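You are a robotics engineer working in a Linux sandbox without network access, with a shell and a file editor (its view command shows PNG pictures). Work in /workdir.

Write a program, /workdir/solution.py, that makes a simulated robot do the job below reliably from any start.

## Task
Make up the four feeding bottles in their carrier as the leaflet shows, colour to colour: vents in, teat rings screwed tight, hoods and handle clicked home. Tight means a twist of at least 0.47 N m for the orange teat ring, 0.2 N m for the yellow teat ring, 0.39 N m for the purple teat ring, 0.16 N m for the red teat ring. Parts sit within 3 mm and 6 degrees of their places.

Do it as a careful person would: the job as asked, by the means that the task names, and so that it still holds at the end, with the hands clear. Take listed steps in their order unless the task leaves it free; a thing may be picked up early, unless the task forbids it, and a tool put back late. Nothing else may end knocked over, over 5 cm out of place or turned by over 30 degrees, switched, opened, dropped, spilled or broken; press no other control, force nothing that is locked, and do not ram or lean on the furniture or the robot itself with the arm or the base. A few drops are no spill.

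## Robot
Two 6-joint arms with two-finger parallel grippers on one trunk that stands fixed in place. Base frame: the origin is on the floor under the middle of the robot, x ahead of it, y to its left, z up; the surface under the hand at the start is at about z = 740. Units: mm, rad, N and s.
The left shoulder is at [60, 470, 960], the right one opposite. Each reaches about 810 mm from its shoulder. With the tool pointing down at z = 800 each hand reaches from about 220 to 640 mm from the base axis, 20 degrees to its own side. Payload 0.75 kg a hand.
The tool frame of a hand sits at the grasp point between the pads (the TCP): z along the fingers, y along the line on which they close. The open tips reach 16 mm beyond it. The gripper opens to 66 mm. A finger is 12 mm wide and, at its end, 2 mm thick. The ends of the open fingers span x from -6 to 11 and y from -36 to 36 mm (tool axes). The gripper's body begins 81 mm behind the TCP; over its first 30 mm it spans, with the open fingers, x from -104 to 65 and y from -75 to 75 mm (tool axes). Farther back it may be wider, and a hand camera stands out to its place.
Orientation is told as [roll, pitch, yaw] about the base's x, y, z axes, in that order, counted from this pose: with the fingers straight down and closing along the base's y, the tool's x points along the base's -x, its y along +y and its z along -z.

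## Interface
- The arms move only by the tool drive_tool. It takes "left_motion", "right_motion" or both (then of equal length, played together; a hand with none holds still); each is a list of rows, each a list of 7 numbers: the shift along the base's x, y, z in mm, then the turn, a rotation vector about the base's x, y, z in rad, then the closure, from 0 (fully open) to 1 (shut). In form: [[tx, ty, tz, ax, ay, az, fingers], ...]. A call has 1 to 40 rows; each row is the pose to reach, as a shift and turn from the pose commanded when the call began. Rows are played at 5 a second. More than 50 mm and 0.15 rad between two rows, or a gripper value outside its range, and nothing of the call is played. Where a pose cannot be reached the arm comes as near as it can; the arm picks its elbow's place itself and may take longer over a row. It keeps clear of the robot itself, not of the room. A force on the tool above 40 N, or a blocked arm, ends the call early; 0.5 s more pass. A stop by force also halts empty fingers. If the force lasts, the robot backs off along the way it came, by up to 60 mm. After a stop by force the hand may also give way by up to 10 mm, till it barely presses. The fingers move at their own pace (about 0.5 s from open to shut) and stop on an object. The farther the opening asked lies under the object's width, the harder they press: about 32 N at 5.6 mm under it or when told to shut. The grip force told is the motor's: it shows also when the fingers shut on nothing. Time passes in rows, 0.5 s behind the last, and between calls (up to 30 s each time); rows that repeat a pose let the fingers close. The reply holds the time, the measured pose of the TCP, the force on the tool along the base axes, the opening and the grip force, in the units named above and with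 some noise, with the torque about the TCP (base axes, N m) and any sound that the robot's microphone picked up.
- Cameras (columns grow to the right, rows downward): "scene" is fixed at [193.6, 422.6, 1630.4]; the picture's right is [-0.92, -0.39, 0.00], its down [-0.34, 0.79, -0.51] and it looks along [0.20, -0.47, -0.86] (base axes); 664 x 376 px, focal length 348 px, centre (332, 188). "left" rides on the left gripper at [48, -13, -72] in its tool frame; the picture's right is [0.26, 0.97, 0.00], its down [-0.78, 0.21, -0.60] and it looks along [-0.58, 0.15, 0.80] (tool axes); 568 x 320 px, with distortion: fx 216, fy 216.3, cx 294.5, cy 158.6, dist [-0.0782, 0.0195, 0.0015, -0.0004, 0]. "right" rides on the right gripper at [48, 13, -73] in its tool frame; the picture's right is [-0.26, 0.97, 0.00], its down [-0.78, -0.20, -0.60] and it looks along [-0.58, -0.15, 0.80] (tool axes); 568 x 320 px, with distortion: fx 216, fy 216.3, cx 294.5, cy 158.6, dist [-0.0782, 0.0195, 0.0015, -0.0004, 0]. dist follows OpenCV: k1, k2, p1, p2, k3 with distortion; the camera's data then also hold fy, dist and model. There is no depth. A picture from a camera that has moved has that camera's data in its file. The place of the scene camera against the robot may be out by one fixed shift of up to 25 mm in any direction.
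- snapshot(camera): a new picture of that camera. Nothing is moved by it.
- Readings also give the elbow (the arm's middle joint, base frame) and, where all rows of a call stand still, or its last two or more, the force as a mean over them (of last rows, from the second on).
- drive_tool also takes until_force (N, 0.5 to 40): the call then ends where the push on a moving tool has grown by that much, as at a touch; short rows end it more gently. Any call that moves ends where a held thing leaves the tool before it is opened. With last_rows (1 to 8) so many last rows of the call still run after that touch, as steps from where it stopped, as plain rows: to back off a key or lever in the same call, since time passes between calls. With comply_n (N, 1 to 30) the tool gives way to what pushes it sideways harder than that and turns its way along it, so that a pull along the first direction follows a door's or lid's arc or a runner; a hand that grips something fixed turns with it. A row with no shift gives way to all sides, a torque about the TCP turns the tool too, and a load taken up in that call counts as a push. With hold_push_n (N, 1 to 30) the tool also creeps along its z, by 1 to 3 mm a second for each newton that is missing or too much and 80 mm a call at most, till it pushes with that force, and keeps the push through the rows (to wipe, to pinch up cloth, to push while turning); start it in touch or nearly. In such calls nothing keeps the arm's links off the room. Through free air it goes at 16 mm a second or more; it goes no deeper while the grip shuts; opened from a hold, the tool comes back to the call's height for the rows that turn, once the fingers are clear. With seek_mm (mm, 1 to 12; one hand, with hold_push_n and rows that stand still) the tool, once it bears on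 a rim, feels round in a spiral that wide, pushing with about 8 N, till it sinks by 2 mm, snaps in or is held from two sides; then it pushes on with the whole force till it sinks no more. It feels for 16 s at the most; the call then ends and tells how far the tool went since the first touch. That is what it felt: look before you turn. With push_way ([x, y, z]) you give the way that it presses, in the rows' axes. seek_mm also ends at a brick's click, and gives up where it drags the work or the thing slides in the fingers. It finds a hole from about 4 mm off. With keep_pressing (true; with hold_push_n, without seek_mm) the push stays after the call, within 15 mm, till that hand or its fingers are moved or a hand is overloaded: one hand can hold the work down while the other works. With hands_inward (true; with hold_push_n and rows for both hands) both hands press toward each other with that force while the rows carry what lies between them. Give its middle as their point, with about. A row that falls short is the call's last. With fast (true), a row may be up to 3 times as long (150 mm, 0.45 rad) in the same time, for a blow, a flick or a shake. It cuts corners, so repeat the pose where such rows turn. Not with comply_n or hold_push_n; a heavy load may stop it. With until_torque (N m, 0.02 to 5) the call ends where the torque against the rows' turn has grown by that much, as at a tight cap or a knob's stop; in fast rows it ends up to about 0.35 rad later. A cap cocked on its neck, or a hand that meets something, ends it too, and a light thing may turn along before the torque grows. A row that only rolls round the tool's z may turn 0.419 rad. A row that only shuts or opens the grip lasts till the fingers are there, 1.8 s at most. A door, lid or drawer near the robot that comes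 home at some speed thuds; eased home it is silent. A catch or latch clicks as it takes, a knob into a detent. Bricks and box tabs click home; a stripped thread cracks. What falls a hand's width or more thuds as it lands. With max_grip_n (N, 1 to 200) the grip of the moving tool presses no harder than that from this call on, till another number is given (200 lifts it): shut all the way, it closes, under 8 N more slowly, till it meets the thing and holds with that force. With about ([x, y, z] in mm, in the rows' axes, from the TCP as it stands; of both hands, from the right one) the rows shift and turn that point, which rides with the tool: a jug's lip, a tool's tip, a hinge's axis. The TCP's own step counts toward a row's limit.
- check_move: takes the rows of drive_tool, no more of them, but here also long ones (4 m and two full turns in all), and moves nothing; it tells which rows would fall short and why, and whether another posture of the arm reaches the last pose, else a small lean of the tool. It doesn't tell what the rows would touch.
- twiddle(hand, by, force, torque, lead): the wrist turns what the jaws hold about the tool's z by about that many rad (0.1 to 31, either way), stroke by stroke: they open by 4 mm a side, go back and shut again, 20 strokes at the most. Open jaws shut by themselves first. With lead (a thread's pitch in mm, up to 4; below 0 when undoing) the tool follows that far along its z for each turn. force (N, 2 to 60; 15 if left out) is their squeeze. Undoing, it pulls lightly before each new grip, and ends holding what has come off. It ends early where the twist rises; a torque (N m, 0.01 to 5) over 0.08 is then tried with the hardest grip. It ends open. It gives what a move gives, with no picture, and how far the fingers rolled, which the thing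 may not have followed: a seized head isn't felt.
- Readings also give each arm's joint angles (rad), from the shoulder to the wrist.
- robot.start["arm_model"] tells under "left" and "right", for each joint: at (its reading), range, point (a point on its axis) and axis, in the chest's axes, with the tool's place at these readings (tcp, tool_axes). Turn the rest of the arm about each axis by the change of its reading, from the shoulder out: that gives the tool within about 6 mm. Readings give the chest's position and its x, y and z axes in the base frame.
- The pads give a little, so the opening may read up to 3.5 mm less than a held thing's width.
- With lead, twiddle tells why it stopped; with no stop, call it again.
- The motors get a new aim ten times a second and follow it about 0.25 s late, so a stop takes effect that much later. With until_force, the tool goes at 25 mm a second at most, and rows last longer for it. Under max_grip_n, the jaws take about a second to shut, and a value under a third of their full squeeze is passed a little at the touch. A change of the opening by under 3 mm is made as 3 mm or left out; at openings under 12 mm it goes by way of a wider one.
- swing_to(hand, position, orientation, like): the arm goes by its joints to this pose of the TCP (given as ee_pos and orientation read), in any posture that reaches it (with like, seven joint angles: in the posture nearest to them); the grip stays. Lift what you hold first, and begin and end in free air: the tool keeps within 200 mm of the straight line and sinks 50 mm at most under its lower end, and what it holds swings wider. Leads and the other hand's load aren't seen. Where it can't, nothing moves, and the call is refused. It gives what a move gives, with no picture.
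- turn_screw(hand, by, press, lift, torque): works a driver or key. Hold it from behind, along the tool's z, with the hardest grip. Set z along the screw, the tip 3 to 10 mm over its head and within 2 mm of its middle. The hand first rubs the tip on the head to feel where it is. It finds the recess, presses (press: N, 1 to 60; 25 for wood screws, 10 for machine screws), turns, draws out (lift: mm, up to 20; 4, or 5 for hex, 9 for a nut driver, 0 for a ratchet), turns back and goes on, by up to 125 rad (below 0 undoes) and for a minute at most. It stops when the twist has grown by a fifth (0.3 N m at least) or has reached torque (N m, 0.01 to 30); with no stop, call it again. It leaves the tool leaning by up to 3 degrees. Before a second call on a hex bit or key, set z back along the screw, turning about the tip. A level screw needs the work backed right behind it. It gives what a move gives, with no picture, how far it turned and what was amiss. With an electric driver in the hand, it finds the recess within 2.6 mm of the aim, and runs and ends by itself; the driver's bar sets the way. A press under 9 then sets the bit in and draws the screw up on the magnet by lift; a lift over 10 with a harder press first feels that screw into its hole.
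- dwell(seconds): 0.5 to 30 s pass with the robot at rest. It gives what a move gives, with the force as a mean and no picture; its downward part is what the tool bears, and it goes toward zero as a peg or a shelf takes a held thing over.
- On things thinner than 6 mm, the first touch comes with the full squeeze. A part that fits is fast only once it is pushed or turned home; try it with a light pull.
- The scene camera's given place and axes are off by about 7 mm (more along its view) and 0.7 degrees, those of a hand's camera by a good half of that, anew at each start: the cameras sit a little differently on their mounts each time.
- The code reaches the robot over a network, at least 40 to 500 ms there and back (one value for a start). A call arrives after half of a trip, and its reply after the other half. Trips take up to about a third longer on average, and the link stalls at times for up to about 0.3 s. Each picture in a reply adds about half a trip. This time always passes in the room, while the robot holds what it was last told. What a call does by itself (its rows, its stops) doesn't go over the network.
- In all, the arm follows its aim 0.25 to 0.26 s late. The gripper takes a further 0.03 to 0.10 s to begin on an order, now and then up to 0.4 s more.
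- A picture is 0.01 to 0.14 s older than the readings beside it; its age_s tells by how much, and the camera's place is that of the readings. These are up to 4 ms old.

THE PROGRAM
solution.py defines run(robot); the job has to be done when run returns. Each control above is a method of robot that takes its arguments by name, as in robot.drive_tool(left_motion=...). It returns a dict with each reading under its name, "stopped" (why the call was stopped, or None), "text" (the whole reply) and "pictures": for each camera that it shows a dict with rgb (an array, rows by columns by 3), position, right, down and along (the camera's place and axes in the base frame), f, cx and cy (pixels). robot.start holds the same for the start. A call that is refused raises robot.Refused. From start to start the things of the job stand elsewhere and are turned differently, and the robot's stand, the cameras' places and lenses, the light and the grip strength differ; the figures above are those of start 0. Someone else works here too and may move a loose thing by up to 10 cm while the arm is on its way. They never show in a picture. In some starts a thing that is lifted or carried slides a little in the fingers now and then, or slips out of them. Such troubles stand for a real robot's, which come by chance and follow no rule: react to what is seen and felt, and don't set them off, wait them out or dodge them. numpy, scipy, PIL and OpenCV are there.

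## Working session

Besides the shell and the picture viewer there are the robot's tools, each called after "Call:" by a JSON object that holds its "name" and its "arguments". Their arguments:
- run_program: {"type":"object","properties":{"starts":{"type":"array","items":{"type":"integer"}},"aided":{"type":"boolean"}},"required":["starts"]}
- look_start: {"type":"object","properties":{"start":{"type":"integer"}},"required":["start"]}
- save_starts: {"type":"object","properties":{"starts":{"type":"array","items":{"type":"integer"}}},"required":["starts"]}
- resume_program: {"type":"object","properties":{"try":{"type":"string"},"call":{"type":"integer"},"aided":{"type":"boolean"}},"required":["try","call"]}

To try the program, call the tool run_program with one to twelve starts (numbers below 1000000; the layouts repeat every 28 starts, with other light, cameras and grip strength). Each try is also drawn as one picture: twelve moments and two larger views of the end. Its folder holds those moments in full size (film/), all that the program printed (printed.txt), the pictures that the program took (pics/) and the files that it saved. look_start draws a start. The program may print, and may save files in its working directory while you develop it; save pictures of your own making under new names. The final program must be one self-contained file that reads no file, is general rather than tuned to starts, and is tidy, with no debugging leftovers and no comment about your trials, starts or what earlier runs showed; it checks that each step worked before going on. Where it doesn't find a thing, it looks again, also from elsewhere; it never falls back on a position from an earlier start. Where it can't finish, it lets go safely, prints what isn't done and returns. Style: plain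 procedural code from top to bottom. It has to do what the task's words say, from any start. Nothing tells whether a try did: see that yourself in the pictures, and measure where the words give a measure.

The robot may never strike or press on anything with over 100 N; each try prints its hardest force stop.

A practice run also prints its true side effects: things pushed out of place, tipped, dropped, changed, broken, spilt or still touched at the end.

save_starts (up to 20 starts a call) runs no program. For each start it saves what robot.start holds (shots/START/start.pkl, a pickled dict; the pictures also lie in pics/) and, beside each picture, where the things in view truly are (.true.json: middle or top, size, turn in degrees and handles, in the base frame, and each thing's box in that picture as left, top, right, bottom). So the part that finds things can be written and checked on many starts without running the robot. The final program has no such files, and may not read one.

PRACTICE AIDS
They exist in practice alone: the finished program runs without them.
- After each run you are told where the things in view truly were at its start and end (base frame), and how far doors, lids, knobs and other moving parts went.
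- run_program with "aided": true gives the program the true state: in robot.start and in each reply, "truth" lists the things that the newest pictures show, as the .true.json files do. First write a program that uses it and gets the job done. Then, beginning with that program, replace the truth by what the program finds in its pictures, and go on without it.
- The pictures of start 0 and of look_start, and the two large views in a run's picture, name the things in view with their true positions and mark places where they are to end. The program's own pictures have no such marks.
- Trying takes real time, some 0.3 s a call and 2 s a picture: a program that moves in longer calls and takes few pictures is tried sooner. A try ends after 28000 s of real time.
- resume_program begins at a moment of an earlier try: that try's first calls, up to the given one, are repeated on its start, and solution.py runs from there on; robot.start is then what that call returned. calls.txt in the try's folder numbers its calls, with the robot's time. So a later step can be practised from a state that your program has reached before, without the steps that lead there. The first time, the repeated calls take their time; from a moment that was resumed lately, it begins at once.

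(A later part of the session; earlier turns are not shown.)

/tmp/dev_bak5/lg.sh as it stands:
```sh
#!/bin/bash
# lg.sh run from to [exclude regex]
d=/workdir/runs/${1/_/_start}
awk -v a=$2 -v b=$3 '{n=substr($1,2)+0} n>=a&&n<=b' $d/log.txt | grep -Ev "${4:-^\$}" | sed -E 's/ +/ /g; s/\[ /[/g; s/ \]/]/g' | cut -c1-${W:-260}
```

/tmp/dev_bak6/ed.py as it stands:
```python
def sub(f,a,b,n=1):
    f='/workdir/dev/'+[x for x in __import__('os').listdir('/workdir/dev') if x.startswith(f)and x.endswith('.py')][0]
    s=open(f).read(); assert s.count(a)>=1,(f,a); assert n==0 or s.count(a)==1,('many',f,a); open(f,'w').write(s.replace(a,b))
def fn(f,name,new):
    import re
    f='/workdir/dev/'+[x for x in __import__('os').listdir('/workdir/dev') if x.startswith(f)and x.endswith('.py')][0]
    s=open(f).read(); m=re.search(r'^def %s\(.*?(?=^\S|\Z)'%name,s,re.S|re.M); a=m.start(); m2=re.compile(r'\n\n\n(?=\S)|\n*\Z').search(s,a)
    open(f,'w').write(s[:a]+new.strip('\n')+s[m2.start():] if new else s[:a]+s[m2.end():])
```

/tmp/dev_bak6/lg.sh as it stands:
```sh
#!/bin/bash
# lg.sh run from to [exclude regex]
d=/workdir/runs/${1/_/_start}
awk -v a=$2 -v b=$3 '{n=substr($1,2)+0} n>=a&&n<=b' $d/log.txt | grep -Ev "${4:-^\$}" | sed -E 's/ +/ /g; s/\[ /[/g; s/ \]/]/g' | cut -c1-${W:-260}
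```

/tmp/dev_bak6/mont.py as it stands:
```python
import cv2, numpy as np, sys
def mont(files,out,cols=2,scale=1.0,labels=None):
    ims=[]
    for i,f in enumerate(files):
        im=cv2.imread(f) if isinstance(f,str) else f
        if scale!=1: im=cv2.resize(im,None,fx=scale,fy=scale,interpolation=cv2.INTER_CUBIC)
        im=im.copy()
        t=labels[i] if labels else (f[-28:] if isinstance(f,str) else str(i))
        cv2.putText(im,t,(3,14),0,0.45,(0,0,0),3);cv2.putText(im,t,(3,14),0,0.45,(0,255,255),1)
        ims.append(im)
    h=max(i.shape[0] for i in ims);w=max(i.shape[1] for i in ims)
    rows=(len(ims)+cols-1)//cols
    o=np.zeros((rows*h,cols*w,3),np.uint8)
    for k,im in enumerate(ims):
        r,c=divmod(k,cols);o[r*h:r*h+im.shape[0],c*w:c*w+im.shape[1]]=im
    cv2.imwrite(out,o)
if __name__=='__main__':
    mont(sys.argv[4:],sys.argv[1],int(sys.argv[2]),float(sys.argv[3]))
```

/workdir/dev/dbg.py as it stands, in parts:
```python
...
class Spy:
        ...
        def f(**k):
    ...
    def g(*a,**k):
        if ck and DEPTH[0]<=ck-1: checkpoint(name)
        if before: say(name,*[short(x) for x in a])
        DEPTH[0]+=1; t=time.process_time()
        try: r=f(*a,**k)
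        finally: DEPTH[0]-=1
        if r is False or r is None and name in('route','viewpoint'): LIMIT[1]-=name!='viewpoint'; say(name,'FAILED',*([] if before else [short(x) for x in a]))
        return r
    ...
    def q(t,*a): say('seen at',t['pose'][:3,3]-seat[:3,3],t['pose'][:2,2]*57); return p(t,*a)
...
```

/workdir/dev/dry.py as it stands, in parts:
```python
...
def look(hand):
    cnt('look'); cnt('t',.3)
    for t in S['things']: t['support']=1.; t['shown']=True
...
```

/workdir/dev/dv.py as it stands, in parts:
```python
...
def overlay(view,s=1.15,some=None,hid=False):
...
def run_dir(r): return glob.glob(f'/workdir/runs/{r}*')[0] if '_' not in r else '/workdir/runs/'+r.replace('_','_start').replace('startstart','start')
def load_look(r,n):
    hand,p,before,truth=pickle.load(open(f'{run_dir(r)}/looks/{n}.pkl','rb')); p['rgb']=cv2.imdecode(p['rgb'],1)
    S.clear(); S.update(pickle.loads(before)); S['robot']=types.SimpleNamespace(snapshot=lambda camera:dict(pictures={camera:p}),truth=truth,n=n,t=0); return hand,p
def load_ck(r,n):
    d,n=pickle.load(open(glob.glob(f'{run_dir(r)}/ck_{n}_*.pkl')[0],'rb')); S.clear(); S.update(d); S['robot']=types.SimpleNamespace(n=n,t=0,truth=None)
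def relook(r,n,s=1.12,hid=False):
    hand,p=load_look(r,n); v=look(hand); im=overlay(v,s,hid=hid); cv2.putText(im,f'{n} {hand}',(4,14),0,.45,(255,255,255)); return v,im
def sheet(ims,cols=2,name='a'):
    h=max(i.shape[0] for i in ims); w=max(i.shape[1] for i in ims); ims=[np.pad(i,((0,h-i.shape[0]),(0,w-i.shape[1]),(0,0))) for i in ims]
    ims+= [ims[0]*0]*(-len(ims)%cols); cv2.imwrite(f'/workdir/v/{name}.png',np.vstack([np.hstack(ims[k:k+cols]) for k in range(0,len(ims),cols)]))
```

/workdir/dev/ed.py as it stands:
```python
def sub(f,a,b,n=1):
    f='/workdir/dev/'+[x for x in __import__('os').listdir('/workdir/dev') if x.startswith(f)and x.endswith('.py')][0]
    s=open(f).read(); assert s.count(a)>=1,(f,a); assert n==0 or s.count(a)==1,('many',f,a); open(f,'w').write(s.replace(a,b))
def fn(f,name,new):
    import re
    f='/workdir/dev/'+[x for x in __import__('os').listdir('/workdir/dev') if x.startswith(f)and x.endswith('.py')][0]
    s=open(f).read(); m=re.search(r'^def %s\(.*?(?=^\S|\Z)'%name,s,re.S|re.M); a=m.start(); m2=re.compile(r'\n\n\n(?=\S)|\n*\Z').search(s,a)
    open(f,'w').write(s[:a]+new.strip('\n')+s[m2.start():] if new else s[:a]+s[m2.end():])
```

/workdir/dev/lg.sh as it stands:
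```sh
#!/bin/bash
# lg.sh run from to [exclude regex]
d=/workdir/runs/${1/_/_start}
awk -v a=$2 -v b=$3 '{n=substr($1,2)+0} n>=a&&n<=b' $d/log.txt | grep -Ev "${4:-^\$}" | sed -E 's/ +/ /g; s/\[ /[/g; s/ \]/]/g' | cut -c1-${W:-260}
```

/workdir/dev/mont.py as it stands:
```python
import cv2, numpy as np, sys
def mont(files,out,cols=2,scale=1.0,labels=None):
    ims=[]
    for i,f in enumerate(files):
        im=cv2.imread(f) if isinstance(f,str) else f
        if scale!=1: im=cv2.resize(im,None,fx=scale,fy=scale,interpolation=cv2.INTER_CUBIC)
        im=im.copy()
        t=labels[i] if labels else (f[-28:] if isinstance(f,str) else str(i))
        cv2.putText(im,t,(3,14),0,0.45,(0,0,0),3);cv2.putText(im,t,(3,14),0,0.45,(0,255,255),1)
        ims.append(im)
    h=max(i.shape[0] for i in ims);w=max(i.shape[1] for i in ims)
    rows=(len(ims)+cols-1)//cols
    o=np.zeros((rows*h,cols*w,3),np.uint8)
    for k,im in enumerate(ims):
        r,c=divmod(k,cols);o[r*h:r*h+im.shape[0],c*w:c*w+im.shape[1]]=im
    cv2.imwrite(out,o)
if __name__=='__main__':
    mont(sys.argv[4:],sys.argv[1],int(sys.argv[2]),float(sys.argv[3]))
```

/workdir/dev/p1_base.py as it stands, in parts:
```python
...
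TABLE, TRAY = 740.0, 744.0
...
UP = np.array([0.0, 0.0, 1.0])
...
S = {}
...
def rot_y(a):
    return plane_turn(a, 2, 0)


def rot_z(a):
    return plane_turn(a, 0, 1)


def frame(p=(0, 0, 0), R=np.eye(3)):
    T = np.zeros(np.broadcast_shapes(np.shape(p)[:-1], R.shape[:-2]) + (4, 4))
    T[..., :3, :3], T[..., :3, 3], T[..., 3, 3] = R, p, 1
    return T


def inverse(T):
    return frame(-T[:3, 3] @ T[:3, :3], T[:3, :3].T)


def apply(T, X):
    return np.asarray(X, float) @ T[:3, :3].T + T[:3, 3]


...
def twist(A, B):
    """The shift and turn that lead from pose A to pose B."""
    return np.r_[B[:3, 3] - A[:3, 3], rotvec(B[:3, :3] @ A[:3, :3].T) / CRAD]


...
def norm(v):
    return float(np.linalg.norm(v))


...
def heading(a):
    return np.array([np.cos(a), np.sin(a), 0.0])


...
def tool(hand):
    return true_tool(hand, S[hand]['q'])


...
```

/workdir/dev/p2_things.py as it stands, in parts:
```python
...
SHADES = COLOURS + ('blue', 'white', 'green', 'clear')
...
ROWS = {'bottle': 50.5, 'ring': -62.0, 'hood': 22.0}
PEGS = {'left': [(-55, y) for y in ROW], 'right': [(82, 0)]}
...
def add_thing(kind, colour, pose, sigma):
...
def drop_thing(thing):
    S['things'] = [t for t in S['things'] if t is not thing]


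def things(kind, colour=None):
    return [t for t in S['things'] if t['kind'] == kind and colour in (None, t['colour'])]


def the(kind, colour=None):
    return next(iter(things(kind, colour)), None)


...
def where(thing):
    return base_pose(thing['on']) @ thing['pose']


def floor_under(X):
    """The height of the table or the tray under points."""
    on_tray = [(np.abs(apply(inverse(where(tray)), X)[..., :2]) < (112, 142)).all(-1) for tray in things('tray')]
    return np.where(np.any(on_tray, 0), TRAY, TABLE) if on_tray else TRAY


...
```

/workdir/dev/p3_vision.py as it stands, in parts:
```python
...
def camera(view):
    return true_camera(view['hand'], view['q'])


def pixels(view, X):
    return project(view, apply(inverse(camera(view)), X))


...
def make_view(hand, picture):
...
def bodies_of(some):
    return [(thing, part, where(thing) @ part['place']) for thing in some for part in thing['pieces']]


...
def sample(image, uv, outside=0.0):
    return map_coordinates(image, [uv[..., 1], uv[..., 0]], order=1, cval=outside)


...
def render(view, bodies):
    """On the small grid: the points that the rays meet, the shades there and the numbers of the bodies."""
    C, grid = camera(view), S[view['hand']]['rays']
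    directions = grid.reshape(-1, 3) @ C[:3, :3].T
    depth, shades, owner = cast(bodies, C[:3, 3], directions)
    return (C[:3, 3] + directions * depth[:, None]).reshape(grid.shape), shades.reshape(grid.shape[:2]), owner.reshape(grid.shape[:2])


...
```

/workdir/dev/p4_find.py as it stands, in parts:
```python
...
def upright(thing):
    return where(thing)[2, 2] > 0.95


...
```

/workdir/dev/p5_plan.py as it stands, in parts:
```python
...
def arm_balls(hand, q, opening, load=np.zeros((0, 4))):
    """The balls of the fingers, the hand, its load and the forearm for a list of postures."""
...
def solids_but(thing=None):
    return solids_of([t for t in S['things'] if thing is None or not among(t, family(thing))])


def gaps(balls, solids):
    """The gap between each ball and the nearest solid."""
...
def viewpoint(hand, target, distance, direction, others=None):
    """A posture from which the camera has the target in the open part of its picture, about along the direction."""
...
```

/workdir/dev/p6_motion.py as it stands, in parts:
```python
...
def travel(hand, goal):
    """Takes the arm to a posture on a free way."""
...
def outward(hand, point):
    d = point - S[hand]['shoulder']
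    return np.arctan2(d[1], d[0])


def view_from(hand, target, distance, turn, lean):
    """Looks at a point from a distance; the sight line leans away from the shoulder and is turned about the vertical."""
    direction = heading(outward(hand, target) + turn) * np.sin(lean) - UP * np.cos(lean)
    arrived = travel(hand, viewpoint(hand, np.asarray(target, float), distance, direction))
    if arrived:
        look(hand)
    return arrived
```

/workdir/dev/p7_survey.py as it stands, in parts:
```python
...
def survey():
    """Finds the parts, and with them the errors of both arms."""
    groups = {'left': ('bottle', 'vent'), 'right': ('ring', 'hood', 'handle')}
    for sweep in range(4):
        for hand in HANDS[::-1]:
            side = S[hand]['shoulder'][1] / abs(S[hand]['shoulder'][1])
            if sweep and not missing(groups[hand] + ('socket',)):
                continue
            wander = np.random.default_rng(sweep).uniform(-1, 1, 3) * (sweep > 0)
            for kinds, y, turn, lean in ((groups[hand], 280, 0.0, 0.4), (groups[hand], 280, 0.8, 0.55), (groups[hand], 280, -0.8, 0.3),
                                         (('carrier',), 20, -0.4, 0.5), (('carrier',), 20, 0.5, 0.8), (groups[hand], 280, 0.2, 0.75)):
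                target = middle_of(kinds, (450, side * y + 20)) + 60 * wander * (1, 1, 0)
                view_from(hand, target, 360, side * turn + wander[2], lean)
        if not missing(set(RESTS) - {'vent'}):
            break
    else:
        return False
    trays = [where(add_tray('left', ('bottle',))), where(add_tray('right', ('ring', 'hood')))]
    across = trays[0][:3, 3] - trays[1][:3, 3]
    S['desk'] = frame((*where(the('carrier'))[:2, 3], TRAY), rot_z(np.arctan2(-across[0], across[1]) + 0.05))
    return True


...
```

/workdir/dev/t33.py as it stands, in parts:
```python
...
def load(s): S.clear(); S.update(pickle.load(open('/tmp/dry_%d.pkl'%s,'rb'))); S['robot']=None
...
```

```bash
cd /workdir/dev; cat dv.py lk.py dry.py dryall.sh; grep -n 'force' ../runs/027_start10/log.txt | head
```

```text
# dev helpers: load the parts into this namespace
import os
os.environ['OMP_NUM_THREADS']='1';os.environ['OPENBLAS_NUM_THREADS']='1'
import glob,pickle,json,time,sys,types
for _f in sorted(glob.glob('/workdir/dev/p[0-9]_*.py')): exec(compile(open(_f).read(),_f,'exec'))
from mont import mont
cv2.setNumThreads(1)
np.set_printoptions(precision=2,suppress=True,linewidth=190)
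def fake(start): return types.SimpleNamespace(start=start)
def overlay(view,s=1.15,some=None,hid=False):
    im=cv2.resize((np.clip(view['image'],0,1)[...,::-1]**.8*255).astype(np.uint8),None,fx=s,fy=s,interpolation=cv2.INTER_CUBIC)
    if hid:
        cs,_=cv2.findContours(cv2.resize(view['hidden'],im.shape[1::-1]).round().astype(np.uint8),cv2.RETR_LIST,cv2.CHAIN_APPROX_NONE); cv2.drawContours(im,cs,-1,(255,0,255),1)
    for thing,points,normal,inner in expected_edges(view,some or S['things']):
        uv=pixels(view,apply(where(thing),points)); f,good,free=find_edges(view,uv,normal,inner,2); r=((uv-f)*normal).sum(1)
        for a,e,g in zip(uv,r,good): cv2.circle(im,tuple(np.int32(((a+.5)*s-.5)*16)),11,(0,0,255) if not g else (0,255,0) if abs(e)<.7 else (255,255,255) if e>0 else (0,0,0),-1,cv2.LINE_AA,4)
    return im

def run_dir(r): return glob.glob(f'/workdir/runs/{r}*')[0] if '_' not in r else '/workdir/runs/'+r.replace('_','_start').replace('startstart','start')
def load_look(r,n):
    hand,p,before,truth=pickle.load(open(f'{run_dir(r)}/looks/{n}.pkl','rb')); p['rgb']=cv2.imdecode(p['rgb'],1)
    S.clear(); S.update(pickle.loads(before)); S['robot']=types.SimpleNamespace(snapshot=lambda camera:dict(pictures={camera:p}),truth=truth,n=n,t=0); return hand,p
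def load_ck(r,n):
    d,n=pickle.load(open(glob.glob(f'{run_dir(r)}/ck_{n}_*.pkl')[0],'rb')); S.clear(); S.update(d); S['robot']=types.SimpleNamespace(n=n,t=0,truth=None)
def relook(r,n,s=1.12,hid=False):
    hand,p=load_look(r,n); v=look(hand); im=overlay(v,s,hid=hid); cv2.putText(im,f'{n} {hand}',(4,14),0,.45,(255,255,255)); return v,im
def sheet(ims,cols=2,name='a'):
    h=max(i.shape[0] for i in ims); w=max(i.shape[1] for i in ims); ims=[np.pad(i,((0,h-i.shape[0]),(0,w-i.shape[1]),(0,0))) for i in ims]
    ims+= [ims[0]*0]*(-len(ims)%cols); cv2.imwrite(f'/workdir/v/{name}.png',np.vstack([np.hstack(ims[k:k+cols]) for k in range(0,len(ims),cols)]))
exec(open('/workdir/dev/dv.py').read())
ims=[]
for n in sys.argv[2:]:
    v,im=relook(sys.argv[1],int(n),1.12 if len(sys.argv)>3 else 2); ims.append(im)
    print(n,[(t['name'],"%.2f"%t["support"],'LOST'*t['lost']) for t in S['things'] if t['shown'] and t['support']<.6])
sheet(ims,2 if len(ims)>1 else 1)
# kinematic dry run of the whole job on true layouts: python3 dry.py [-v] starts...
exec(open('/workdir/dev/dv.py').read())
V='-v' in sys.argv; N={}; EV=[]; CUR=[0]
def cnt(k,n=1): N[k]=N.get(k,0)+n
def layout(s):
    st=pickle.load(open(f'/workdir/shots/{s}/start.pkl','rb')); begin(types.SimpleNamespace(start=st)); S['reply']['stopped']=None
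    for t in json.load(open(f'/workdir/shots/{s}/pics/000_scene.true.json'))['things']:
        n=t['name']; c=n.split()[0]; p=np.array(t['centre']); yaw=np.radians(t['yaw'])
        k='carrier' if 'carrier' in n else 'bottle' if 'banded' in n else 'ring' if 'ring' in n else 'hood' if 'hood' in n else 'vent' if 'vent' in n else None
        if k is None: continue
        if t['tilt']>10: R=rot_z(yaw-np.pi/2)@rot_y(np.radians(t['tilt'])); T=frame(p-37*R[:,2],R)
        else: T=frame((*p[:2],TABLE if k=='carrier' else TRAY),rot_z(yaw))
        add_thing(k,c if c in COLOURS else None,T,np.zeros(6))
    for c in COLOURS:
        if not the('hood',c): o=things('hood')[0]['colour']; add_thing('hood',c,shifted(where(the('ring',c)),where(the('hood',o))[:3,3]-where(the('ring',o))[:3,3]),np.zeros(6))
    trays=[where(add_tray('left',('bottle',))),where(add_tray('right',('ring','hood')))]
    add_thing('handle',None,trays[1]@frame((82,0,0)),np.zeros(6))
    across=trays[0][:3,3]-trays[1][:3,3]
    S['desk']=frame((*where(the('carrier'))[:2,3],TRAY),rot_z(np.arctan2(-across[0],across[1])+0.05))
def look(hand):
    cnt('look'); cnt('t',.3)
    for t in S['things']: t['support']=1.; t['shown']=True
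def drive(hand,aims,**o):
    cnt('call'); cnt('t',1+.2*len(paced(hand,aims))); S[hand]['q']=aims[-1]+sag(hand,aims[-1]); S[hand]['lag']=np.zeros(6); fingers(hand); return not(o.get('until_torque')==.07)
def follow(hand,path,free=True,**o):
    r=drive(hand,[q-sag(hand,q) for q in path+path[-1:]],**o); S[hand]['q']=np.array(path[-1]) if r else np.array(path[len(path)//2]); return r
def swing_wrist(hand,q): cnt('swing'); cnt('t',3); S[hand]['q']=q; return True
def fingers(hand):
    o=OPEN*(1-S[hand]['closure']); P=tool(hand)[:3,3]
    if held_by(hand): o=max(o,held_by(hand)['width']-1.5)
    elif o==0 and TARGET[0]: o=TARGET[0]-1.5
    S[hand]['opening']=o
TARGET=[47]
def lean_on(hand,q,f,rows=3): cnt('t',1.7); cnt('call'); S[hand]['q']=q; S['snapped']|=bool(f[2]<-20); return True
def felt_twist(): return .12
def tighten(n): cnt("t",10); S["right"]["q"]=np.r_[S["right"]["q"][:5],1.0]; return True
def wrapf(name,pre=None):
    f=globals()[name]
    def g(*a,**k):
        if pre: pre(*a)
        r=f(*a,**k)
        if r is False or r is None: cnt('F'+name); ev('!'+name+'('+','.join(x['name'] if isinstance(x,dict) else x for x in a if isinstance(x,(dict,str)))+')')
        return r
    globals()[name]=g
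class Stop(Exception): pass
def ev(s):
    EV.append(s)
    if sum(e[0]=='!' for e in EV)>5 or N.get('pick',0)>33: raise Stop()
    if s[0]=='!' and sum(e[0]=='!' for e in EV)==1: pickle.dump({k:v for k,v in S.items() if k!='robot'},open('/tmp/dry_%d.pkl'%CUR[0],'wb'))
    if V: print(s,flush=True)
def tag(t): return (t['colour'] or '')[:1]+t['kind'][:2].title()
def pre_pick(hand,t,g,a):
    G=grips_of(t)[g]; TARGET[0]=G[2]; cnt('pick'); c=grip_costs(hand,t,where(t))[g,a]; ev('%s:%s%d/%d%s%s'%(tag(t),hand[0],G[0],round(np.degrees(G[4])),'f'*int(G[5]),'<%.0f>'%c if c>5 else ''))
wrapf('pick',pre_pick); wrapf('place',lambda h,on,s,*c:ev('~') if on is None else None)
for n in('take','route','station','land_ring','approach','confirm','put_down','screw_ring','move'): wrapf(n)
_h=hand_over
def hand_over(*a): ev('HO'); _h(*a)
_r=run_down
def run_down(*a): TARGET[0]=47; _r(*a)
if __name__=='__main__':
  for s in [int(a) for a in sys.argv[1:] if a[0]!='-']:
    N.clear(); EV.clear(); t0=time.time(); layout(s); CUR[0]=s
    try: work(); [rest(h) for h in HANDS]
    except Stop: pass
    print('==',s,'OK' if not open_steps() else 'OPEN %d'%len(open_steps()),{k:round(v) for k,v in N.items()},'cpu %.0f'%(time.time()-t0)); print('   ',' '.join(EV)[:900],flush=True)
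#!/bin/bash
cd /workdir/dev; echo "$@" | tr ' ' '\n' | xargs -P2 -I{} sh -c 'python3 dry.py {} > /tmp/dry_{}.txt 2>&1'
for s in "$@"; do cat /tmp/dry_$s.txt | sed -E "s/^ +([a-z]Bo:[lr]106[^ ]* ){4}/   /; s/[a-z]Bo:l106[^ ]* ~ [a-z]Bo:l74.88 [a-z]Ri:r7.0 ~ [a-z]Bo:l106[^ ]*/LONG/g; s/[a-z]Bo:l74.88 [a-z]Ri:r7.0/SHORT/g; s/'//g" | cut -c1-500; done
137:[176 244]    !! drive stopped in row 3 (left hand): the force on the tool passed its limit at 58 N (the readings are from after the stop); the commanded pose is now the measured one
```

```bash
cd /workdir/dev; W=230 ./lg.sh 027_10 160 192 'hardest'; python3 - <<'E'
exec(open('/workdir/dev/dv.py').read())
load_look('027_10',175)
h='left'; q=S[h]['q']; print(q, tool(h)[:3,3], tool(h)[:3,2], tool(h)[:3,0], S[h]['opening'])
B=arm_balls(h,q[None],S[h]['opening'])[0]; g=gaps(B,solids_but()); fl=B[:,2]-B[:,3]-floor_under(B[:,:3])
Ti=inverse(tool(h))
for k in np.argsort(np.minimum(g,fl))[:8]: print(apply(Ti,B[k,:3]),B[k,3],'gap %.1f floor %.1f'%(g[k],fl[k]),B[k,:3])
for t in things('vent')+things('tray'): print(t['name'],where(t)[:3,3],where(t)[:3,2],t['support'])
E
```

```text
[160 216] lower 61 [-0. -0.8 1.2] [7.7 -7.8 0.7] True
[161 218] lower 9 [0.5 -0.3 -1.3] [-1. 1.4 3.4] True
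[161 218] settle [-0.5 0.3 1.3] -> [-0.5 0.3 1.3 -0.4 0.3 0.2] 0
[163 222] confirm vent [0. 0. 41.5] left
[164 222] look l 0.2s ok8 
[165 222] look r 0.2s ok10 V7(0,1,0|-5)
[165 222] seen at [-0.3 -0.1 0.4] [0.2 -0.4]
[165 222] put_down left
[165 222] put_down right
[165 222] fit_vent purple bottle
[165 222] search fn [447.1 397.7 744.]
[167 227] look l 0.1s ok3 V8(1,2,-3|1)
[169 231] look l 0.2s ok9 V8(1,-1,-8|5)
[169 231] grip h28 tilt 100 flip 1
[169 231] pick left vent 30 70
[171 238] look l 0.2s ok3 
[174 242] settle [-5.8 -0.5 -7.5] -> [-3.4 -0.5 -4.4 -0.4 1.1 0.3] 2
[175 242] look l 0.1s ok2 V6(-1,-1,1|-4)
[176 244] !! drive stopped in row 3 (left hand): the force on the tool passed its limit at 58 N (the readings are from after the stop); the commanded pose is now the measured one
[176 244] pick FAILED
[178 246] look l 0.2s ok2 V7(-2,-1,1|-1) V9(0,0,-4|0)
[180 250] look l 0.2s ok5 V7(-2,0,1|-1) V7(-3,0,0|0) V7(1,-2,-7|6)
[180 250] grip h73 tilt 90 flip 0
[180 250] pick left vent 17 70
[182 262] look l 0.1s ok2 V7(-2,1,-2|0)
[186 266] look l 0.1s ok1 V6(-3,1,-1|0)
[190 272] shut l 32.4 32.1
[192 274] look l 0.1s ok2 V*8(-3,2,0|1)
[192 274] place left purple bottle [0. 0. 41.5] False
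[ 0.07  0.37  2.1  -0.17  0.89  0.04] [370.03 475.56 790.86] [-0.18  0.15 -0.97] [-0.95  0.24  0.21] 23.8
[-1.5 14.4  8. ] 3.0 gap 11.0 floor 37.1 [373.85 490.18 784.15]
[-2.5 16.4  0. ] 4.8 gap 11.1 floor 43.1 [376.75 490.69 791.91]
[ 0.  13.1 14.5] 2.0 gap 14.1 floor 32.0 [370.92 490.25 778.01]
[ -4.5  19.4 -10. ] 7.0 gap 15.3 floor 50.5 [381.22 491.61 801.51]
[ 7.  16.4  0. ] 4.8 gap 18.3 floor 45.1 [367.75 492.98 793.91]
[ 7.  14.4  8. ] 3.0 gap 18.4 floor 38.9 [365.79 492.23 785.93]
[  0.  -13.1  14.5] 2.0 gap 18.6 floor 29.5 [363.97 465.12 775.49]
[  6.5 -13.1  14.5] 2.0 gap 19.6 floor 30.8 [357.81 466.69 776.85]
vent [487.77  88.17 787.74] [-0.    0.01  1.  ] 0.0
vent [427.49 407.48 747.88] [-0.86 -0.47  0.21] 0.7105263157894737
vent [442.38 526.69 747.8 ] [-0.53 -0.83  0.2 ] 0.8666666666666667
vent [384.38 473.33 752.72] [-0.96  0.26  0.05] 0.6962025316455697
left tray [447.07 397.66 744.  ] [0. 0. 1.] 0.0
right tray [ 452.62 -161.45  744.  ] [0. 0. 1.] 0.0
```

```bash
cd /workdir/dev; python3 - <<'E'
exec(open('/workdir/dev/dv.py').read())
import cv2
a=cv2.imread('/workdir/shots/10/pics/000_scene.png')
ims=[a]
for n in (171,175,178):
    v,im=relook('027_10',n,1.15); ims.append(im)
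sheet(ims,2)
E
grep -n -B1 -A14 '^17[3-6] ' ../runs/027_start10/calls.txt | cut -c1-250 | head -30
```

```text
172-172 239.7 s drive_tool
173:173 240.9 s drive_tool
174:174 242.1 s drive_tool
175:175 242.4 s snapshot
176:176 243.8 s drive_tool
177-177 246.1 s drive_tool
178-178 246.3 s snapshot
179-179 249.8 s drive_tool
180-180 250.1 s snapshot
181-181 261.5 s drive_tool
182-182 261.8 s snapshot
183-183 263.5 s drive_tool
184-184 264.8 s drive_tool
185-185 265.9 s drive_tool
186-186 266.2 s snapshot
187-187 267.8 s drive_tool
188-188 269.0 s drive_tool
189-189 270.2 s drive_tool
190-190 271.8 s drive_tool
```

View /workdir/v/a.png

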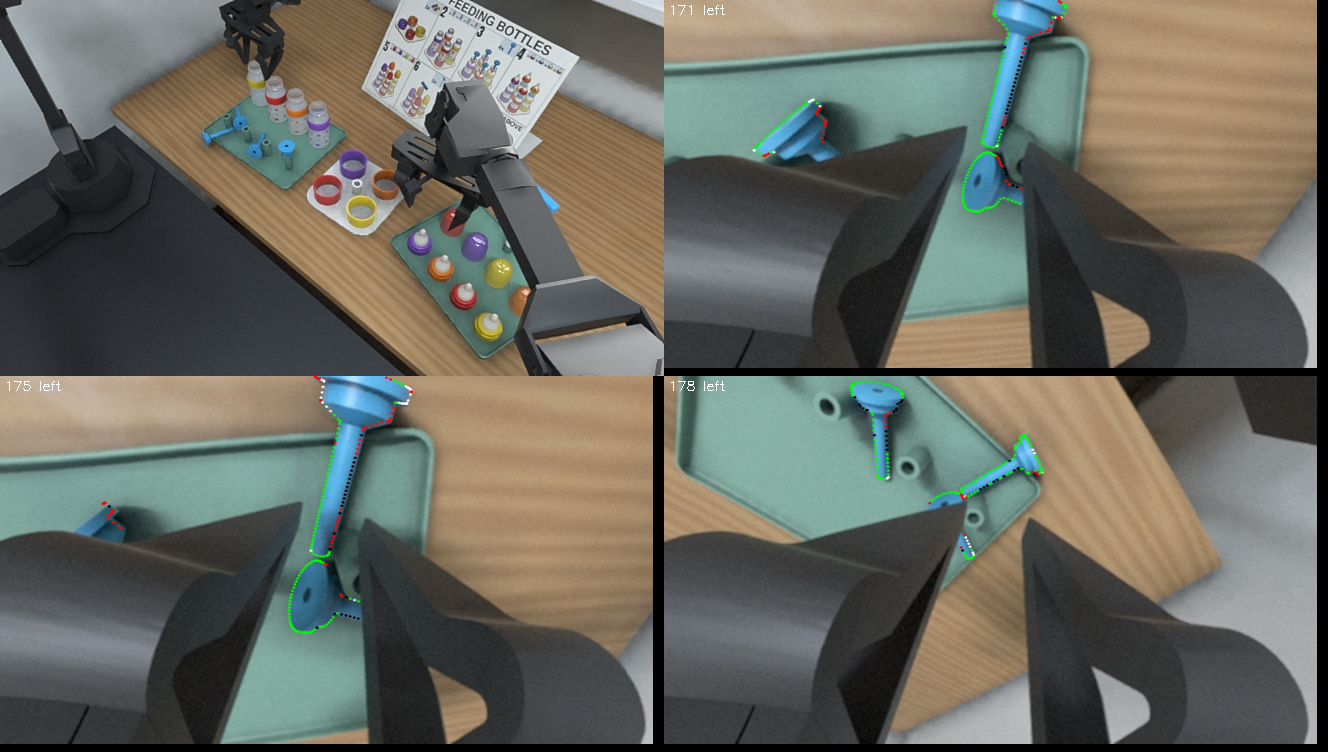

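```bash
cd /workdir/dev; cat > t50.py <<'E'
exec(open('/workdir/dev/dv.py').read())
ims=[]
for a in sys.argv[1:]:
    r,n=a.split(':'); hand,p=load_look(r,int(n)); v=look(hand); s=1.15; im=cv2.resize((np.clip(v['image'],0,1)[...,::-1]**.8*255).astype(np.uint8),None,fx=s,fy=s,interpolation=cv2.INTER_CUBIC)
    for t in things('tray'):
        T=where(t); pts=[np.array((*xy,36))+8.5*heading(a) for xy in PEGS[t['colour']] for a in np.arange(0,6.28,.4)]+[(sx*108,y,8) for sx in(-1,1) for y in range(-138,139,12)]+[(x,sx*138,8) for sx in(-1,1) for x in range(-108,109,12)]
        X=apply(T,pts); Y=apply(inverse(camera(v)),X)
        for u in pixels(v,X[Y[:,2]>.5*np.linalg.norm(Y,axis=1)]): cv2.circle(im,tuple(np.int32(((u+.5)*s-.5)*16)),14,(0,0,255),-1,cv2.LINE_AA,4)
    cv2.putText(im,a,(4,14),0,.45,(255,255,255)); ims.append(im)
sheet(ims,2)
E
python3 t50.py 027_10:169 027_10:178 027_10:175 027_10:180
```

```text
(no output)
```

View /workdir/v/a.png

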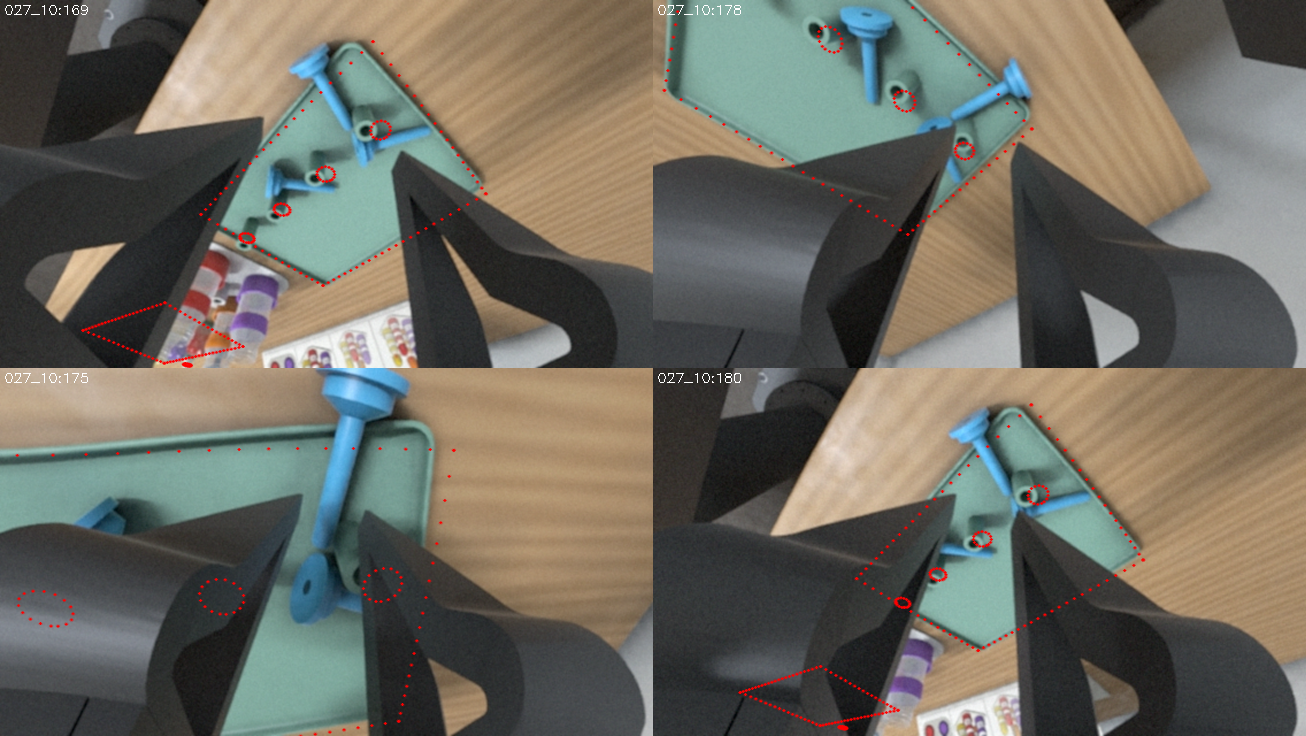

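```bash
cd /workdir/dev; cat > /tmp/e1.py <<'E'
from ed import *
sub('p6','''    """Looks at a point from a distance; the sight line leans away from the shoulder and is turned about the vertical."""
    direction = heading(outward(hand, target) + turn) * np.sin(lean) - UP * np.cos(lean)
    arrived = travel(hand, viewpoint(hand, np.asarray(target, float), distance, direction))
    if arrived:
        look(hand)
    return arrived''','''    """Looks at a point from a distance, if it can; the sight line leans away from the shoulder and is turned about the vertical."""
    direction = heading(outward(hand, target) + turn) * np.sin(lean) - UP * np.cos(lean)
    return look(hand) if travel(hand, viewpoint(hand, np.asarray(target, float), distance, direction)) else None''')
fn('p7','add_tray','''
def add_tray(side, kinds, views):
    """Lays a tray under its rows of parts, then moves it till the pictures show green inside its rim and none outside."""
    rows = [np.array([where(t)[:3, 3] for t in things(kind)]) for kind in kinds]
    along = np.linalg.svd(np.concatenate([row - row.mean(0) for row in rows]))[2][0]
    R = rot_z(np.arctan2(-along[0] * np.sign(along[1]), abs(along[1])))
    pose = frame((*np.mean([row.mean(0) - R[:, 0] * ROWS[kind] for row, kind in zip(rows, kinds)], 0)[:2], TRAY), R)
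    out = np.repeat(rot_z(np.arange(4) * np.pi / 2)[..., 0], 15, 0)
    rim = (out + np.cross(UP, out) * np.tile(np.linspace(-0.85, 0.85, 15), 4)[:, None]) * (110, 140, 0) + 4 * UP
    for step in (5.0, 2.0, 1.0) if views else ():
        x, y, yaw = step * np.mgrid[-3:4, -3:4, -3:4].reshape(3, -1)
        poses = pose @ frame(np.c_[x, y, 0 * x], rot_z(yaw / 150))
        X = (rim + np.array([-1, 1])[:, None, None, None] * (step + 1.5) * out) @ poses[:, :3, :3].transpose(0, 2, 1) + poses[:, None, :3, 3]
        inside, outside = sum(sample(view['maps'][SHADES.index('green')], pixels(view, X)).sum(-1) for view in views)
        pose = poses[(inside - outside).argmax()]
    return add_thing('tray', side, pose, np.zeros(6))
''')
sub('p7','''    for sweep in range(4):
        for hand''','''    views = []
    for sweep in range(4):
        for hand''')
sub('p7','''                view_from(hand, target, 360, side * turn + wander[2], lean)''','''                views.append(view_from(hand, target, 360, side * turn + wander[2], lean))''')
sub('p7','''    trays = [where(add_tray('left', ('bottle',))), where(add_tray('right', ('ring', 'hood')))]''','''    views = [view for view in views if view]
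    trays = [where(add_tray('left', ('bottle',), views)), where(add_tray('right', ('ring', 'hood'), views))]''')
E
PYTHONPATH=/workdir/dev python3 /tmp/e1.py; sed -i "s/add_tray('left',('bottle',))/add_tray('left',('bottle',),[])/; s/add_tray('right',('ring','hood'))/add_tray('right',('ring','hood'),[])/" dry.py
cat > t51.py <<'E'
exec(open('/workdir/dev/dv.py').read())
ims=[]
for r in sys.argv[1:]:
    n0=min(int(f.split('_')[-3] if 'seat' in f else 9999) for f in glob.glob(run_dir(r)+'/ck_*seat*'))
    ns=sorted(int(os.path.basename(f)[:-4]) for f in glob.glob(run_dir(r)+'/looks/*')); ns=[n for n in ns if n<=n0]
    views=[]
    for n in ns:
        hand,p=load_look(r,n); views.append(make_view(hand,p))
    load_ck(r,n0); old={t['colour']:where(t) for t in things('tray')}
    for t in things('tray'): drop_thing(t)
    t0=time.time(); add_tray('left',('bottle',),views); add_tray('right',('ring','hood'),views)
    vs=[apply(inverse(where(the('tray','left'))),where(t)[:3,3])[:2].round(0) for t in things('vent') if upright(t)]
    print(r,len(views),'%.1fs'%(time.time()-t0),[twist(old[t['colour']],where(t))[[0,1,5]].round(0) for t in things('tray')],*vs,'handle',apply(inverse(where(the('tray','right'))),where(the('handle'))[:3,3])[:2].round(0),'yaws %.2f %.2f'%tuple(np.arctan2(where(t)[1,0],where(t)[0,0]) for t in things('tray')))
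E
python3 t51.py 027_{10,12,14,16,17,2,22,25,27,3,4,9}
```

```text
027_10 12 0.3s [array([-3., -5.,  6.]), array([0., 1., 0.])] [ -55. -100.] handle [82. -2.] yaws 0.03 -0.30
027_12 12 0.2s [array([-1., -0.,  1.]), array([-1.,  1., -1.])] [-54. -99.] [-54. -33.] handle [83. -0.] yaws 0.22 0.06
027_14 12 0.2s [array([0., 0., 0.]), array([ 0.,  0., -0.])] [-55. -99.] [-55.  99.] handle [83. -0.] yaws 0.03 -0.01
027_16 12 0.2s [array([-0., -1.,  0.]), array([0., 0., 0.])] [-55. -99.] handle [82.  0.] yaws -0.10 0.21
027_17 12 0.2s [array([ 1.,  0., -0.]), array([ 0.,  1., -0.])] [-56. -99.] [-56. -33.] handle [82. -2.] yaws -0.00 -0.08
027_2 12 0.2s [array([-2.,  1.,  1.]), array([-1.,  0.,  0.])] [ -54. -101.] handle [84. -1.] yaws -0.01 -0.07
027_22 12 0.2s [array([-0.,  1.,  0.]), array([ 0.,  1., -0.])] [ -55. -101.] [-56.  98.] handle [83. -2.] yaws 0.03 -0.15
027_25 12 0.3s [array([-1.,  0.,  1.]), array([0., 0., 0.])] [-55. -99.] handle [83. -1.] yaws -0.13 -0.00
027_27 12 0.2s [array([-1., -1.,  1.]), array([0., 1., 0.])] [-54. -98.] handle [83. -2.] yaws -0.04 -0.32
027_3 12 0.2s [array([ 1., -1.,  0.]), array([ 1., -0.,  0.])] [-55. -98.] [-56.  34.] handle [81. -1.] yaws -0.02 -0.12
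027_4 12 0.2s [array([0., 0., 0.]), array([-0.,  1.,  0.])] [-55. -99.] handle [82. -2.] yaws -0.01 0.11
027_9 12 0.2s [array([-8., -6., 10.]), array([ 0.,  1., -1.])] [ -54. -101.] handle [82. -1.] yaws -0.09 -0.16
```

```bash
cd /workdir/dev; grep -n 'look.* V!' ../runs/027_start4/log.txt | head -5 | cut -c1-120; for r in 17 12 2; do echo $r; grep -nE 'look.*B!?[0-9]\(.*\|-?[0-9]+\)' ../runs/027_start$r/log.txt | grep -v 'B\*' | cut -c1-140 | head -8; done
```

```text
110:[137 242]    look l 0.2s ok1 V!0
116:[142 254]    look l 0.3s ok2 V!0
17
12
112:[156 204]    look l 0.2s ok10 V!0 V*9(1,-1,0|0) oB8(-1,2,0|0)
467:[606 896]     look l 0.3s ok5 oB6(-2,2,-1|0) V0(-1,2,-1|1)
537:[695 1031]    look r 0.8s ok6 oR0(-5,-5,-70|-21) oB!0(9,-27,-75|-21)
538:[696 1031]    look l 0.1s ok0 rR0 oR0(-5,-5,-70|-21) pR0 pB0 rB0 oB!0(9,-27,-74|-21)
546:[703 1045]    look r 0.3s ok9 oR7(48,-394,-209|-97) oB0(116,-417,-288|-97)
551:[706 1053]    look l 0.5s ok10 oR0(27,-385,92|-83) oB!0(88,-423,30|-83)
555:[710 1061]    look r 0.2s ok9 oR7(35,-377,91|-83) oB0(96,-415,30|-83)
559:[713 1068]    look l 0.4s ok7 oR0(35,-377,91|-83) oB!0(96,-415,30|-83)
2
298:[392 525]     look l 0.4s ok3 C3 oB!0(61,-77,-210|-87) V0(15,90,-2|0)
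299:[394 529]     look l 0.4s ok2 yR0 C1 oB!0(102,45,-199|-136) V0 V0(15,90,-2|0)
300:[396 533]     look l 1.1s ok6 pR!0 rH!0 yR0 C1 oB!0(-35,-167,-161|-68) yB0 V0(15,90,-2|0)
301:[398 536]     look l 0.5s ok5 pR!0 yR0 C!0(0,2,0|0) oB!0(107,-45,-205|-86) rB0(0,3,0|0) yB0 V0(16,91,-2|0) V0(1,2,0|0)
302:[400 538]     look l 0.4s ok6 oB!0(-22,-39,-210|-86) V0(15,90,-2|0)
303:[402 540]     look l 0.6s ok7 pR!0 pB0 C!0 oB!0(197,-40,-206|-86) rB0(-1,2,0|0) V0 V0(15,90,-2|0) V0
304:[404 543]     look l 0.2s ok0 pR!0 C!0 oB!0(156,-234,-206|-87)
305:[406 545]     look l 0.4s ok6 oB!0(17,-220,-207|-86) V0(15,90,-2|0)
```

```bash
cd /workdir/dev; cat > t52.py <<'E'
exec(open('/workdir/dev/dv.py').read())
ims=[]
for n in (137,142):
    hand,p=load_look('027_4',n); v=make_view(hand,p); t=[t for t in things('vent') if t['on'] is None and upright(t)][0]
    B=bodies_of([t]); sh=render(v,B)[1]; hsv=cv2.cvtColor(cv2.GaussianBlur(v['image'],(0,0),.6),cv2.COLOR_RGB2HSV)[::2,::2]
    m=(sh==4)&(v['open']>0); print(np.percentile(hsv[m],[10,30,50,70,90],axis=0).T)
    ims.append(overlay(v,1.15))
for r,n in (('027_12',706),('027_12',713)):
    v,im=relook(r,n,1.15); ims.append(im)
sheet(ims,2)
E
python3 t52.py
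```

```text
[[152.21 204.5  205.19 205.65 206.05]
 [  0.28   0.37   0.39   0.43   0.49]
 [  0.25   0.7    0.92   0.95   0.97]]
[[170.68 205.22 205.85 206.25 206.67]
 [  0.31   0.37   0.39   0.44   0.48]
 [  0.24   0.8    0.92   0.95   0.97]]
```

View /workdir/v/a.png

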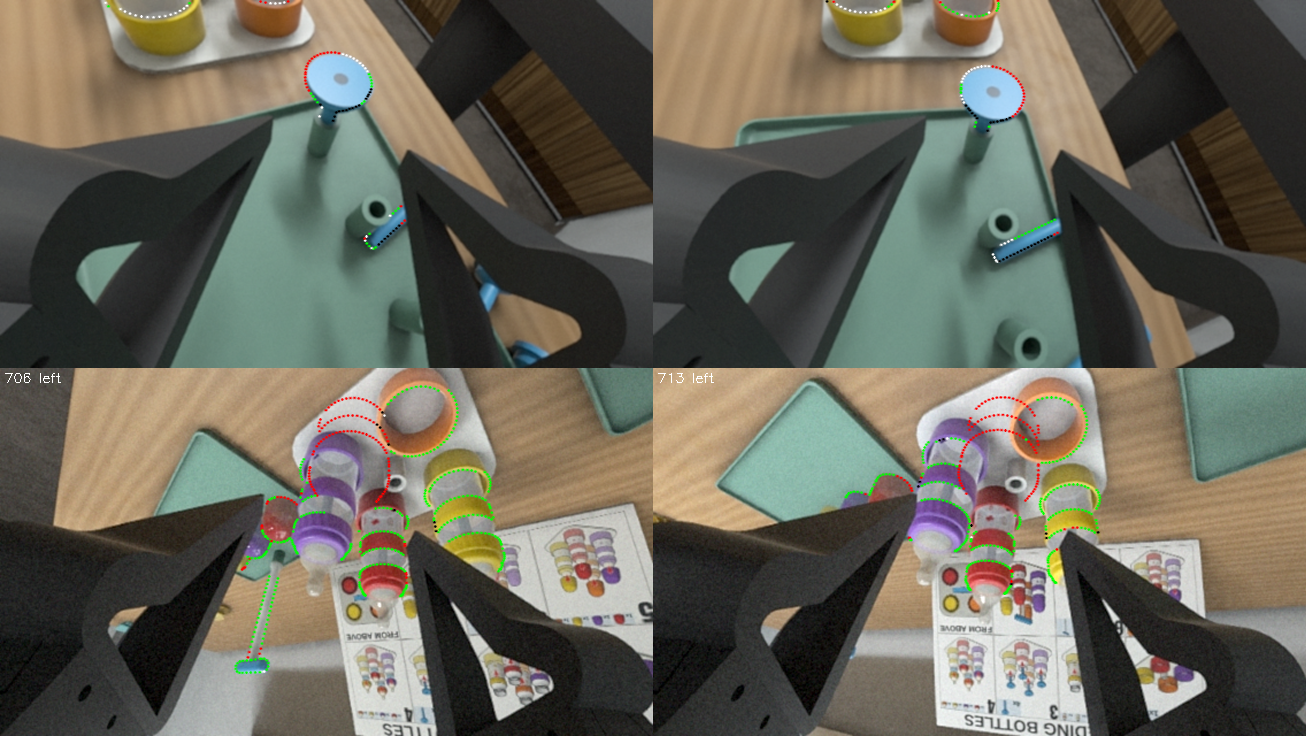

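```bash
cd /workdir/dev; cat > t53.py <<'E'
exec(open('/workdir/dev/dv.py').read())
for r in ('027_2','027_17','027_12'):
    for f in sorted(glob.glob(run_dir(r)+'/looks/*'),key=lambda f:int(os.path.basename(f)[:-4])):
        hand,p,before,truth=pickle.load(open(f,'rb'))
        for u in truth or []:
            if 'banded' in u['name'] and u['tilt']>60:
                d=pickle.loads(before); t=[t for t in d['things'] if t['name']==u['name'].split()[0]+' bottle'][0]
                print(r,os.path.basename(f)[:-4],u['centre'],u['yaw'],u['tilt'],'lost' if t['lost'] else '',t['on'],apply(t['pose'],UP*56).round(),'%.1f'%t['support'],end=' | ') if norm(apply(t['pose'],UP*71)-u['centre'])<40 else None
E
python3 t53.py | cut -c1-3000
```

```text
027_2 487 [281.0, 390.0, 769.0] 3.0 89  None [286. 361. 770.] 0.9 | 027_2 489 [281.0, 390.0, 769.0] 3.0 89  None [284. 362. 773.] 0.9 | 027_2 491 [281.0, 390.0, 769.0] 3.0 89  None [285. 363. 773.] 0.9 | 027_2 494 [281.0, 390.0, 769.0] 3.0 89  None [287. 361. 774.] 0.9 | 027_2 531 [392.0, 169.0, 802.0] 111.0 180  None [398. 179. 798.] 0.7 | 027_2 534 [392.0, 169.0, 802.0] 111.0 180  None [395. 173. 795.] 0.6 | 027_2 541 [391.0, 169.0, 802.0] 111.0 180  None [392. 170. 791.] 0.6 | 027_2 543 [391.0, 169.0, 802.0] 111.0 180  None [391. 172. 789.] 0.3 | 027_2 547 [391.0, 169.0, 802.0] 111.0 180  None [391. 171. 789.] 0.6 | 027_2 554 [392.0, 170.0, 802.0] 110.0 180  None [392. 172. 788.] 0.5 | 027_2 556 [392.0, 170.0, 802.0] 110.0 180  None [392. 172. 788.] 0.4 | 027_2 559 [392.0, 170.0, 802.0] 110.0 180  None [392. 171. 787.] 0.7 | 027_2 566 [392.0, 171.0, 802.0] 110.0 180  None [391. 173. 787.] 0.4 | 027_2 568 [392.0, 171.0, 802.0] 110.0 180  None [391. 173. 786.] 0.6 | 027_2 571 [392.0, 171.0, 802.0] 110.0 180 lost None [391. 173. 786.]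 0.3 | 027_2 573 [392.0, 171.0, 802.0] 110.0 180 lost None [391. 173. 786.] 0.2 | 027_2 575 [392.0, 171.0, 802.0] 110.0 180 lost None [391. 173. 786.] 0.0 | 027_2 577 [392.0, 171.0, 802.0] 110.0 180  None [393. 179. 785.] 0.7 | 027_2 581 [392.0, 171.0, 802.0] 110.0 180  None [392. 172. 784.] 0.7 | 027_2 588 [393.0, 172.0, 802.0] 110.0 180  None [391. 172. 785.] 0.7 | 027_2 590 [393.0, 172.0, 802.0] 110.0 180  None [392. 172. 786.] 0.8 | 027_2 594 [395.0, 173.0, 802.0] 110.0 180  None [394. 174. 786.] 0.6 | 027_2 599 [396.0, 173.0, 802.0] 110.0 180  None [396. 175. 786.] 0.5 | 027_2 601 [396.0, 173.0, 802.0] 110.0 180  None [397. 175. 786.] 0.5 | 027_2 605 [396.0, 173.0, 802.0] 110.0 180  None [393. 172. 786.] 0.7 | 027_2 612 [397.0, 171.0, 802.0] 110.0 180  None [392. 170. 785.] 0.6 | 027_2 614 [397.0, 171.0, 802.0] 110.0 180  None [393. 170. 785.] 0.8 | 027_2 618 [397.0, 171.0, 802.0] 110.0 180  None [393. 170. 785.] 0.6 | 027_2 625 [397.0, 170.0, 802.0] 110.0 180  None [393. 169. 785.] 0.5 | 027_2 627 [397.0, 170.0, 802.0] 110.0 180  None [394. 169. 785.] 0.8 | 027_2 631 [397.0, 170.0, 802.0] 110.0 180  None [394. 168. 785.] 0.3 | 027_2 634 [397.0, 170.0, 802.0] 110.0 180 lost None [394. 168. 785.] 0.2 | 027_2 636 [397.0, 170.0, 802.0] 110.0 180 lost None [393. 169. 785.] 0.5 | 027_2 638 [397.0, 170.0, 802.0] 110.0 180 lost None [393. 169. 784.] 0.4 | 027_2 640 [397.0, 170.0, 802.0] 110.0 180  None [396. 176. 784.] 0.7 | 027_2 644 [398.0, 171.0, 802.0] 110.0 179  None [392. 173. 784.] 0.8 | 027_2 651 [396.0, 168.0, 802.0] 110.0 180  None [391. 173. 784.] 0.5 | 027_2 653 [396.0, 168.0, 802.0] 110.0 180  None [392. 173. 784.] 0.6 | 027_2 657 [394.0, 167.0, 803.0] 112.0 177  None [392. 175. 784.] 0.4 | 
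```

```bash
cd /workdir/dev; cat > t54.py <<'E'
exec(open('/workdir/dev/dv.py').read())
ims=[]
for n in (485,487,489,491,494,531):
    try: hand,p=load_look('027_2',n)
    except Exception: continue
    v=look(hand); t=the('bottle','orange'); T=where(t); F=T@frame(UP*142.7,rot_y(np.pi))
    A,B=[(render(v,[(None,t['pieces'][0],P)])[1]==7)&(v['open']>0) for P in (T,F)]
    hsv=cv2.cvtColor(cv2.GaussianBlur(v['image'],(0,0),.6),cv2.COLOR_RGB2HSV)[::2,::2]
    print(n,[( m.sum(),v['small'][5][m].mean().round(2),np.median(hsv[m],0)) for m in (A&~B,B&~A)])
    ims.append(overlay(v,1.15))
sheet(ims[:4],2)
E
python3 t54.py 2>&1 | grep -v -i warn
```

```text
485 [(np.int64(267), np.float32(0.04), array([159.5 ,   0.29,   0.52], dtype=float32)), (np.int64(247), np.float32(0.87), array([173.95,   0.06,   0.69], dtype=float32))]
487 [(np.int64(488), np.float32(0.02), array([157.73,   0.27,   0.49], dtype=float32)), (np.int64(555), np.float32(0.88), array([164.43,   0.04,   0.74], dtype=float32))]
489 [(np.int64(411), np.float32(0.07), array([167.99,   0.28,   0.48], dtype=float32)), (np.int64(261), np.float32(0.84), array([191.22,   0.08,   0.65], dtype=float32))]
491 [(np.int64(481), np.float32(0.04), array([82.16,  0.31,  0.57], dtype=float32)), (np.int64(881), np.float32(0.8), array([204.98,   0.11,   0.73], dtype=float32))]
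494 [(np.int64(927), np.float32(0.01), array([32.1 ,  0.32,  0.6 ], dtype=float32)), (np.int64(1239), np.float32(0.86), array([202.73,   0.09,   0.71], dtype=float32))]
531 [(np.int64(73), np.float32(0.07), array([22.22,  0.57,  0.59], dtype=float32)), (np.int64(1054), np.float32(0.48), array([32.42,  0.24,  0.73], dtype=float32))]
```

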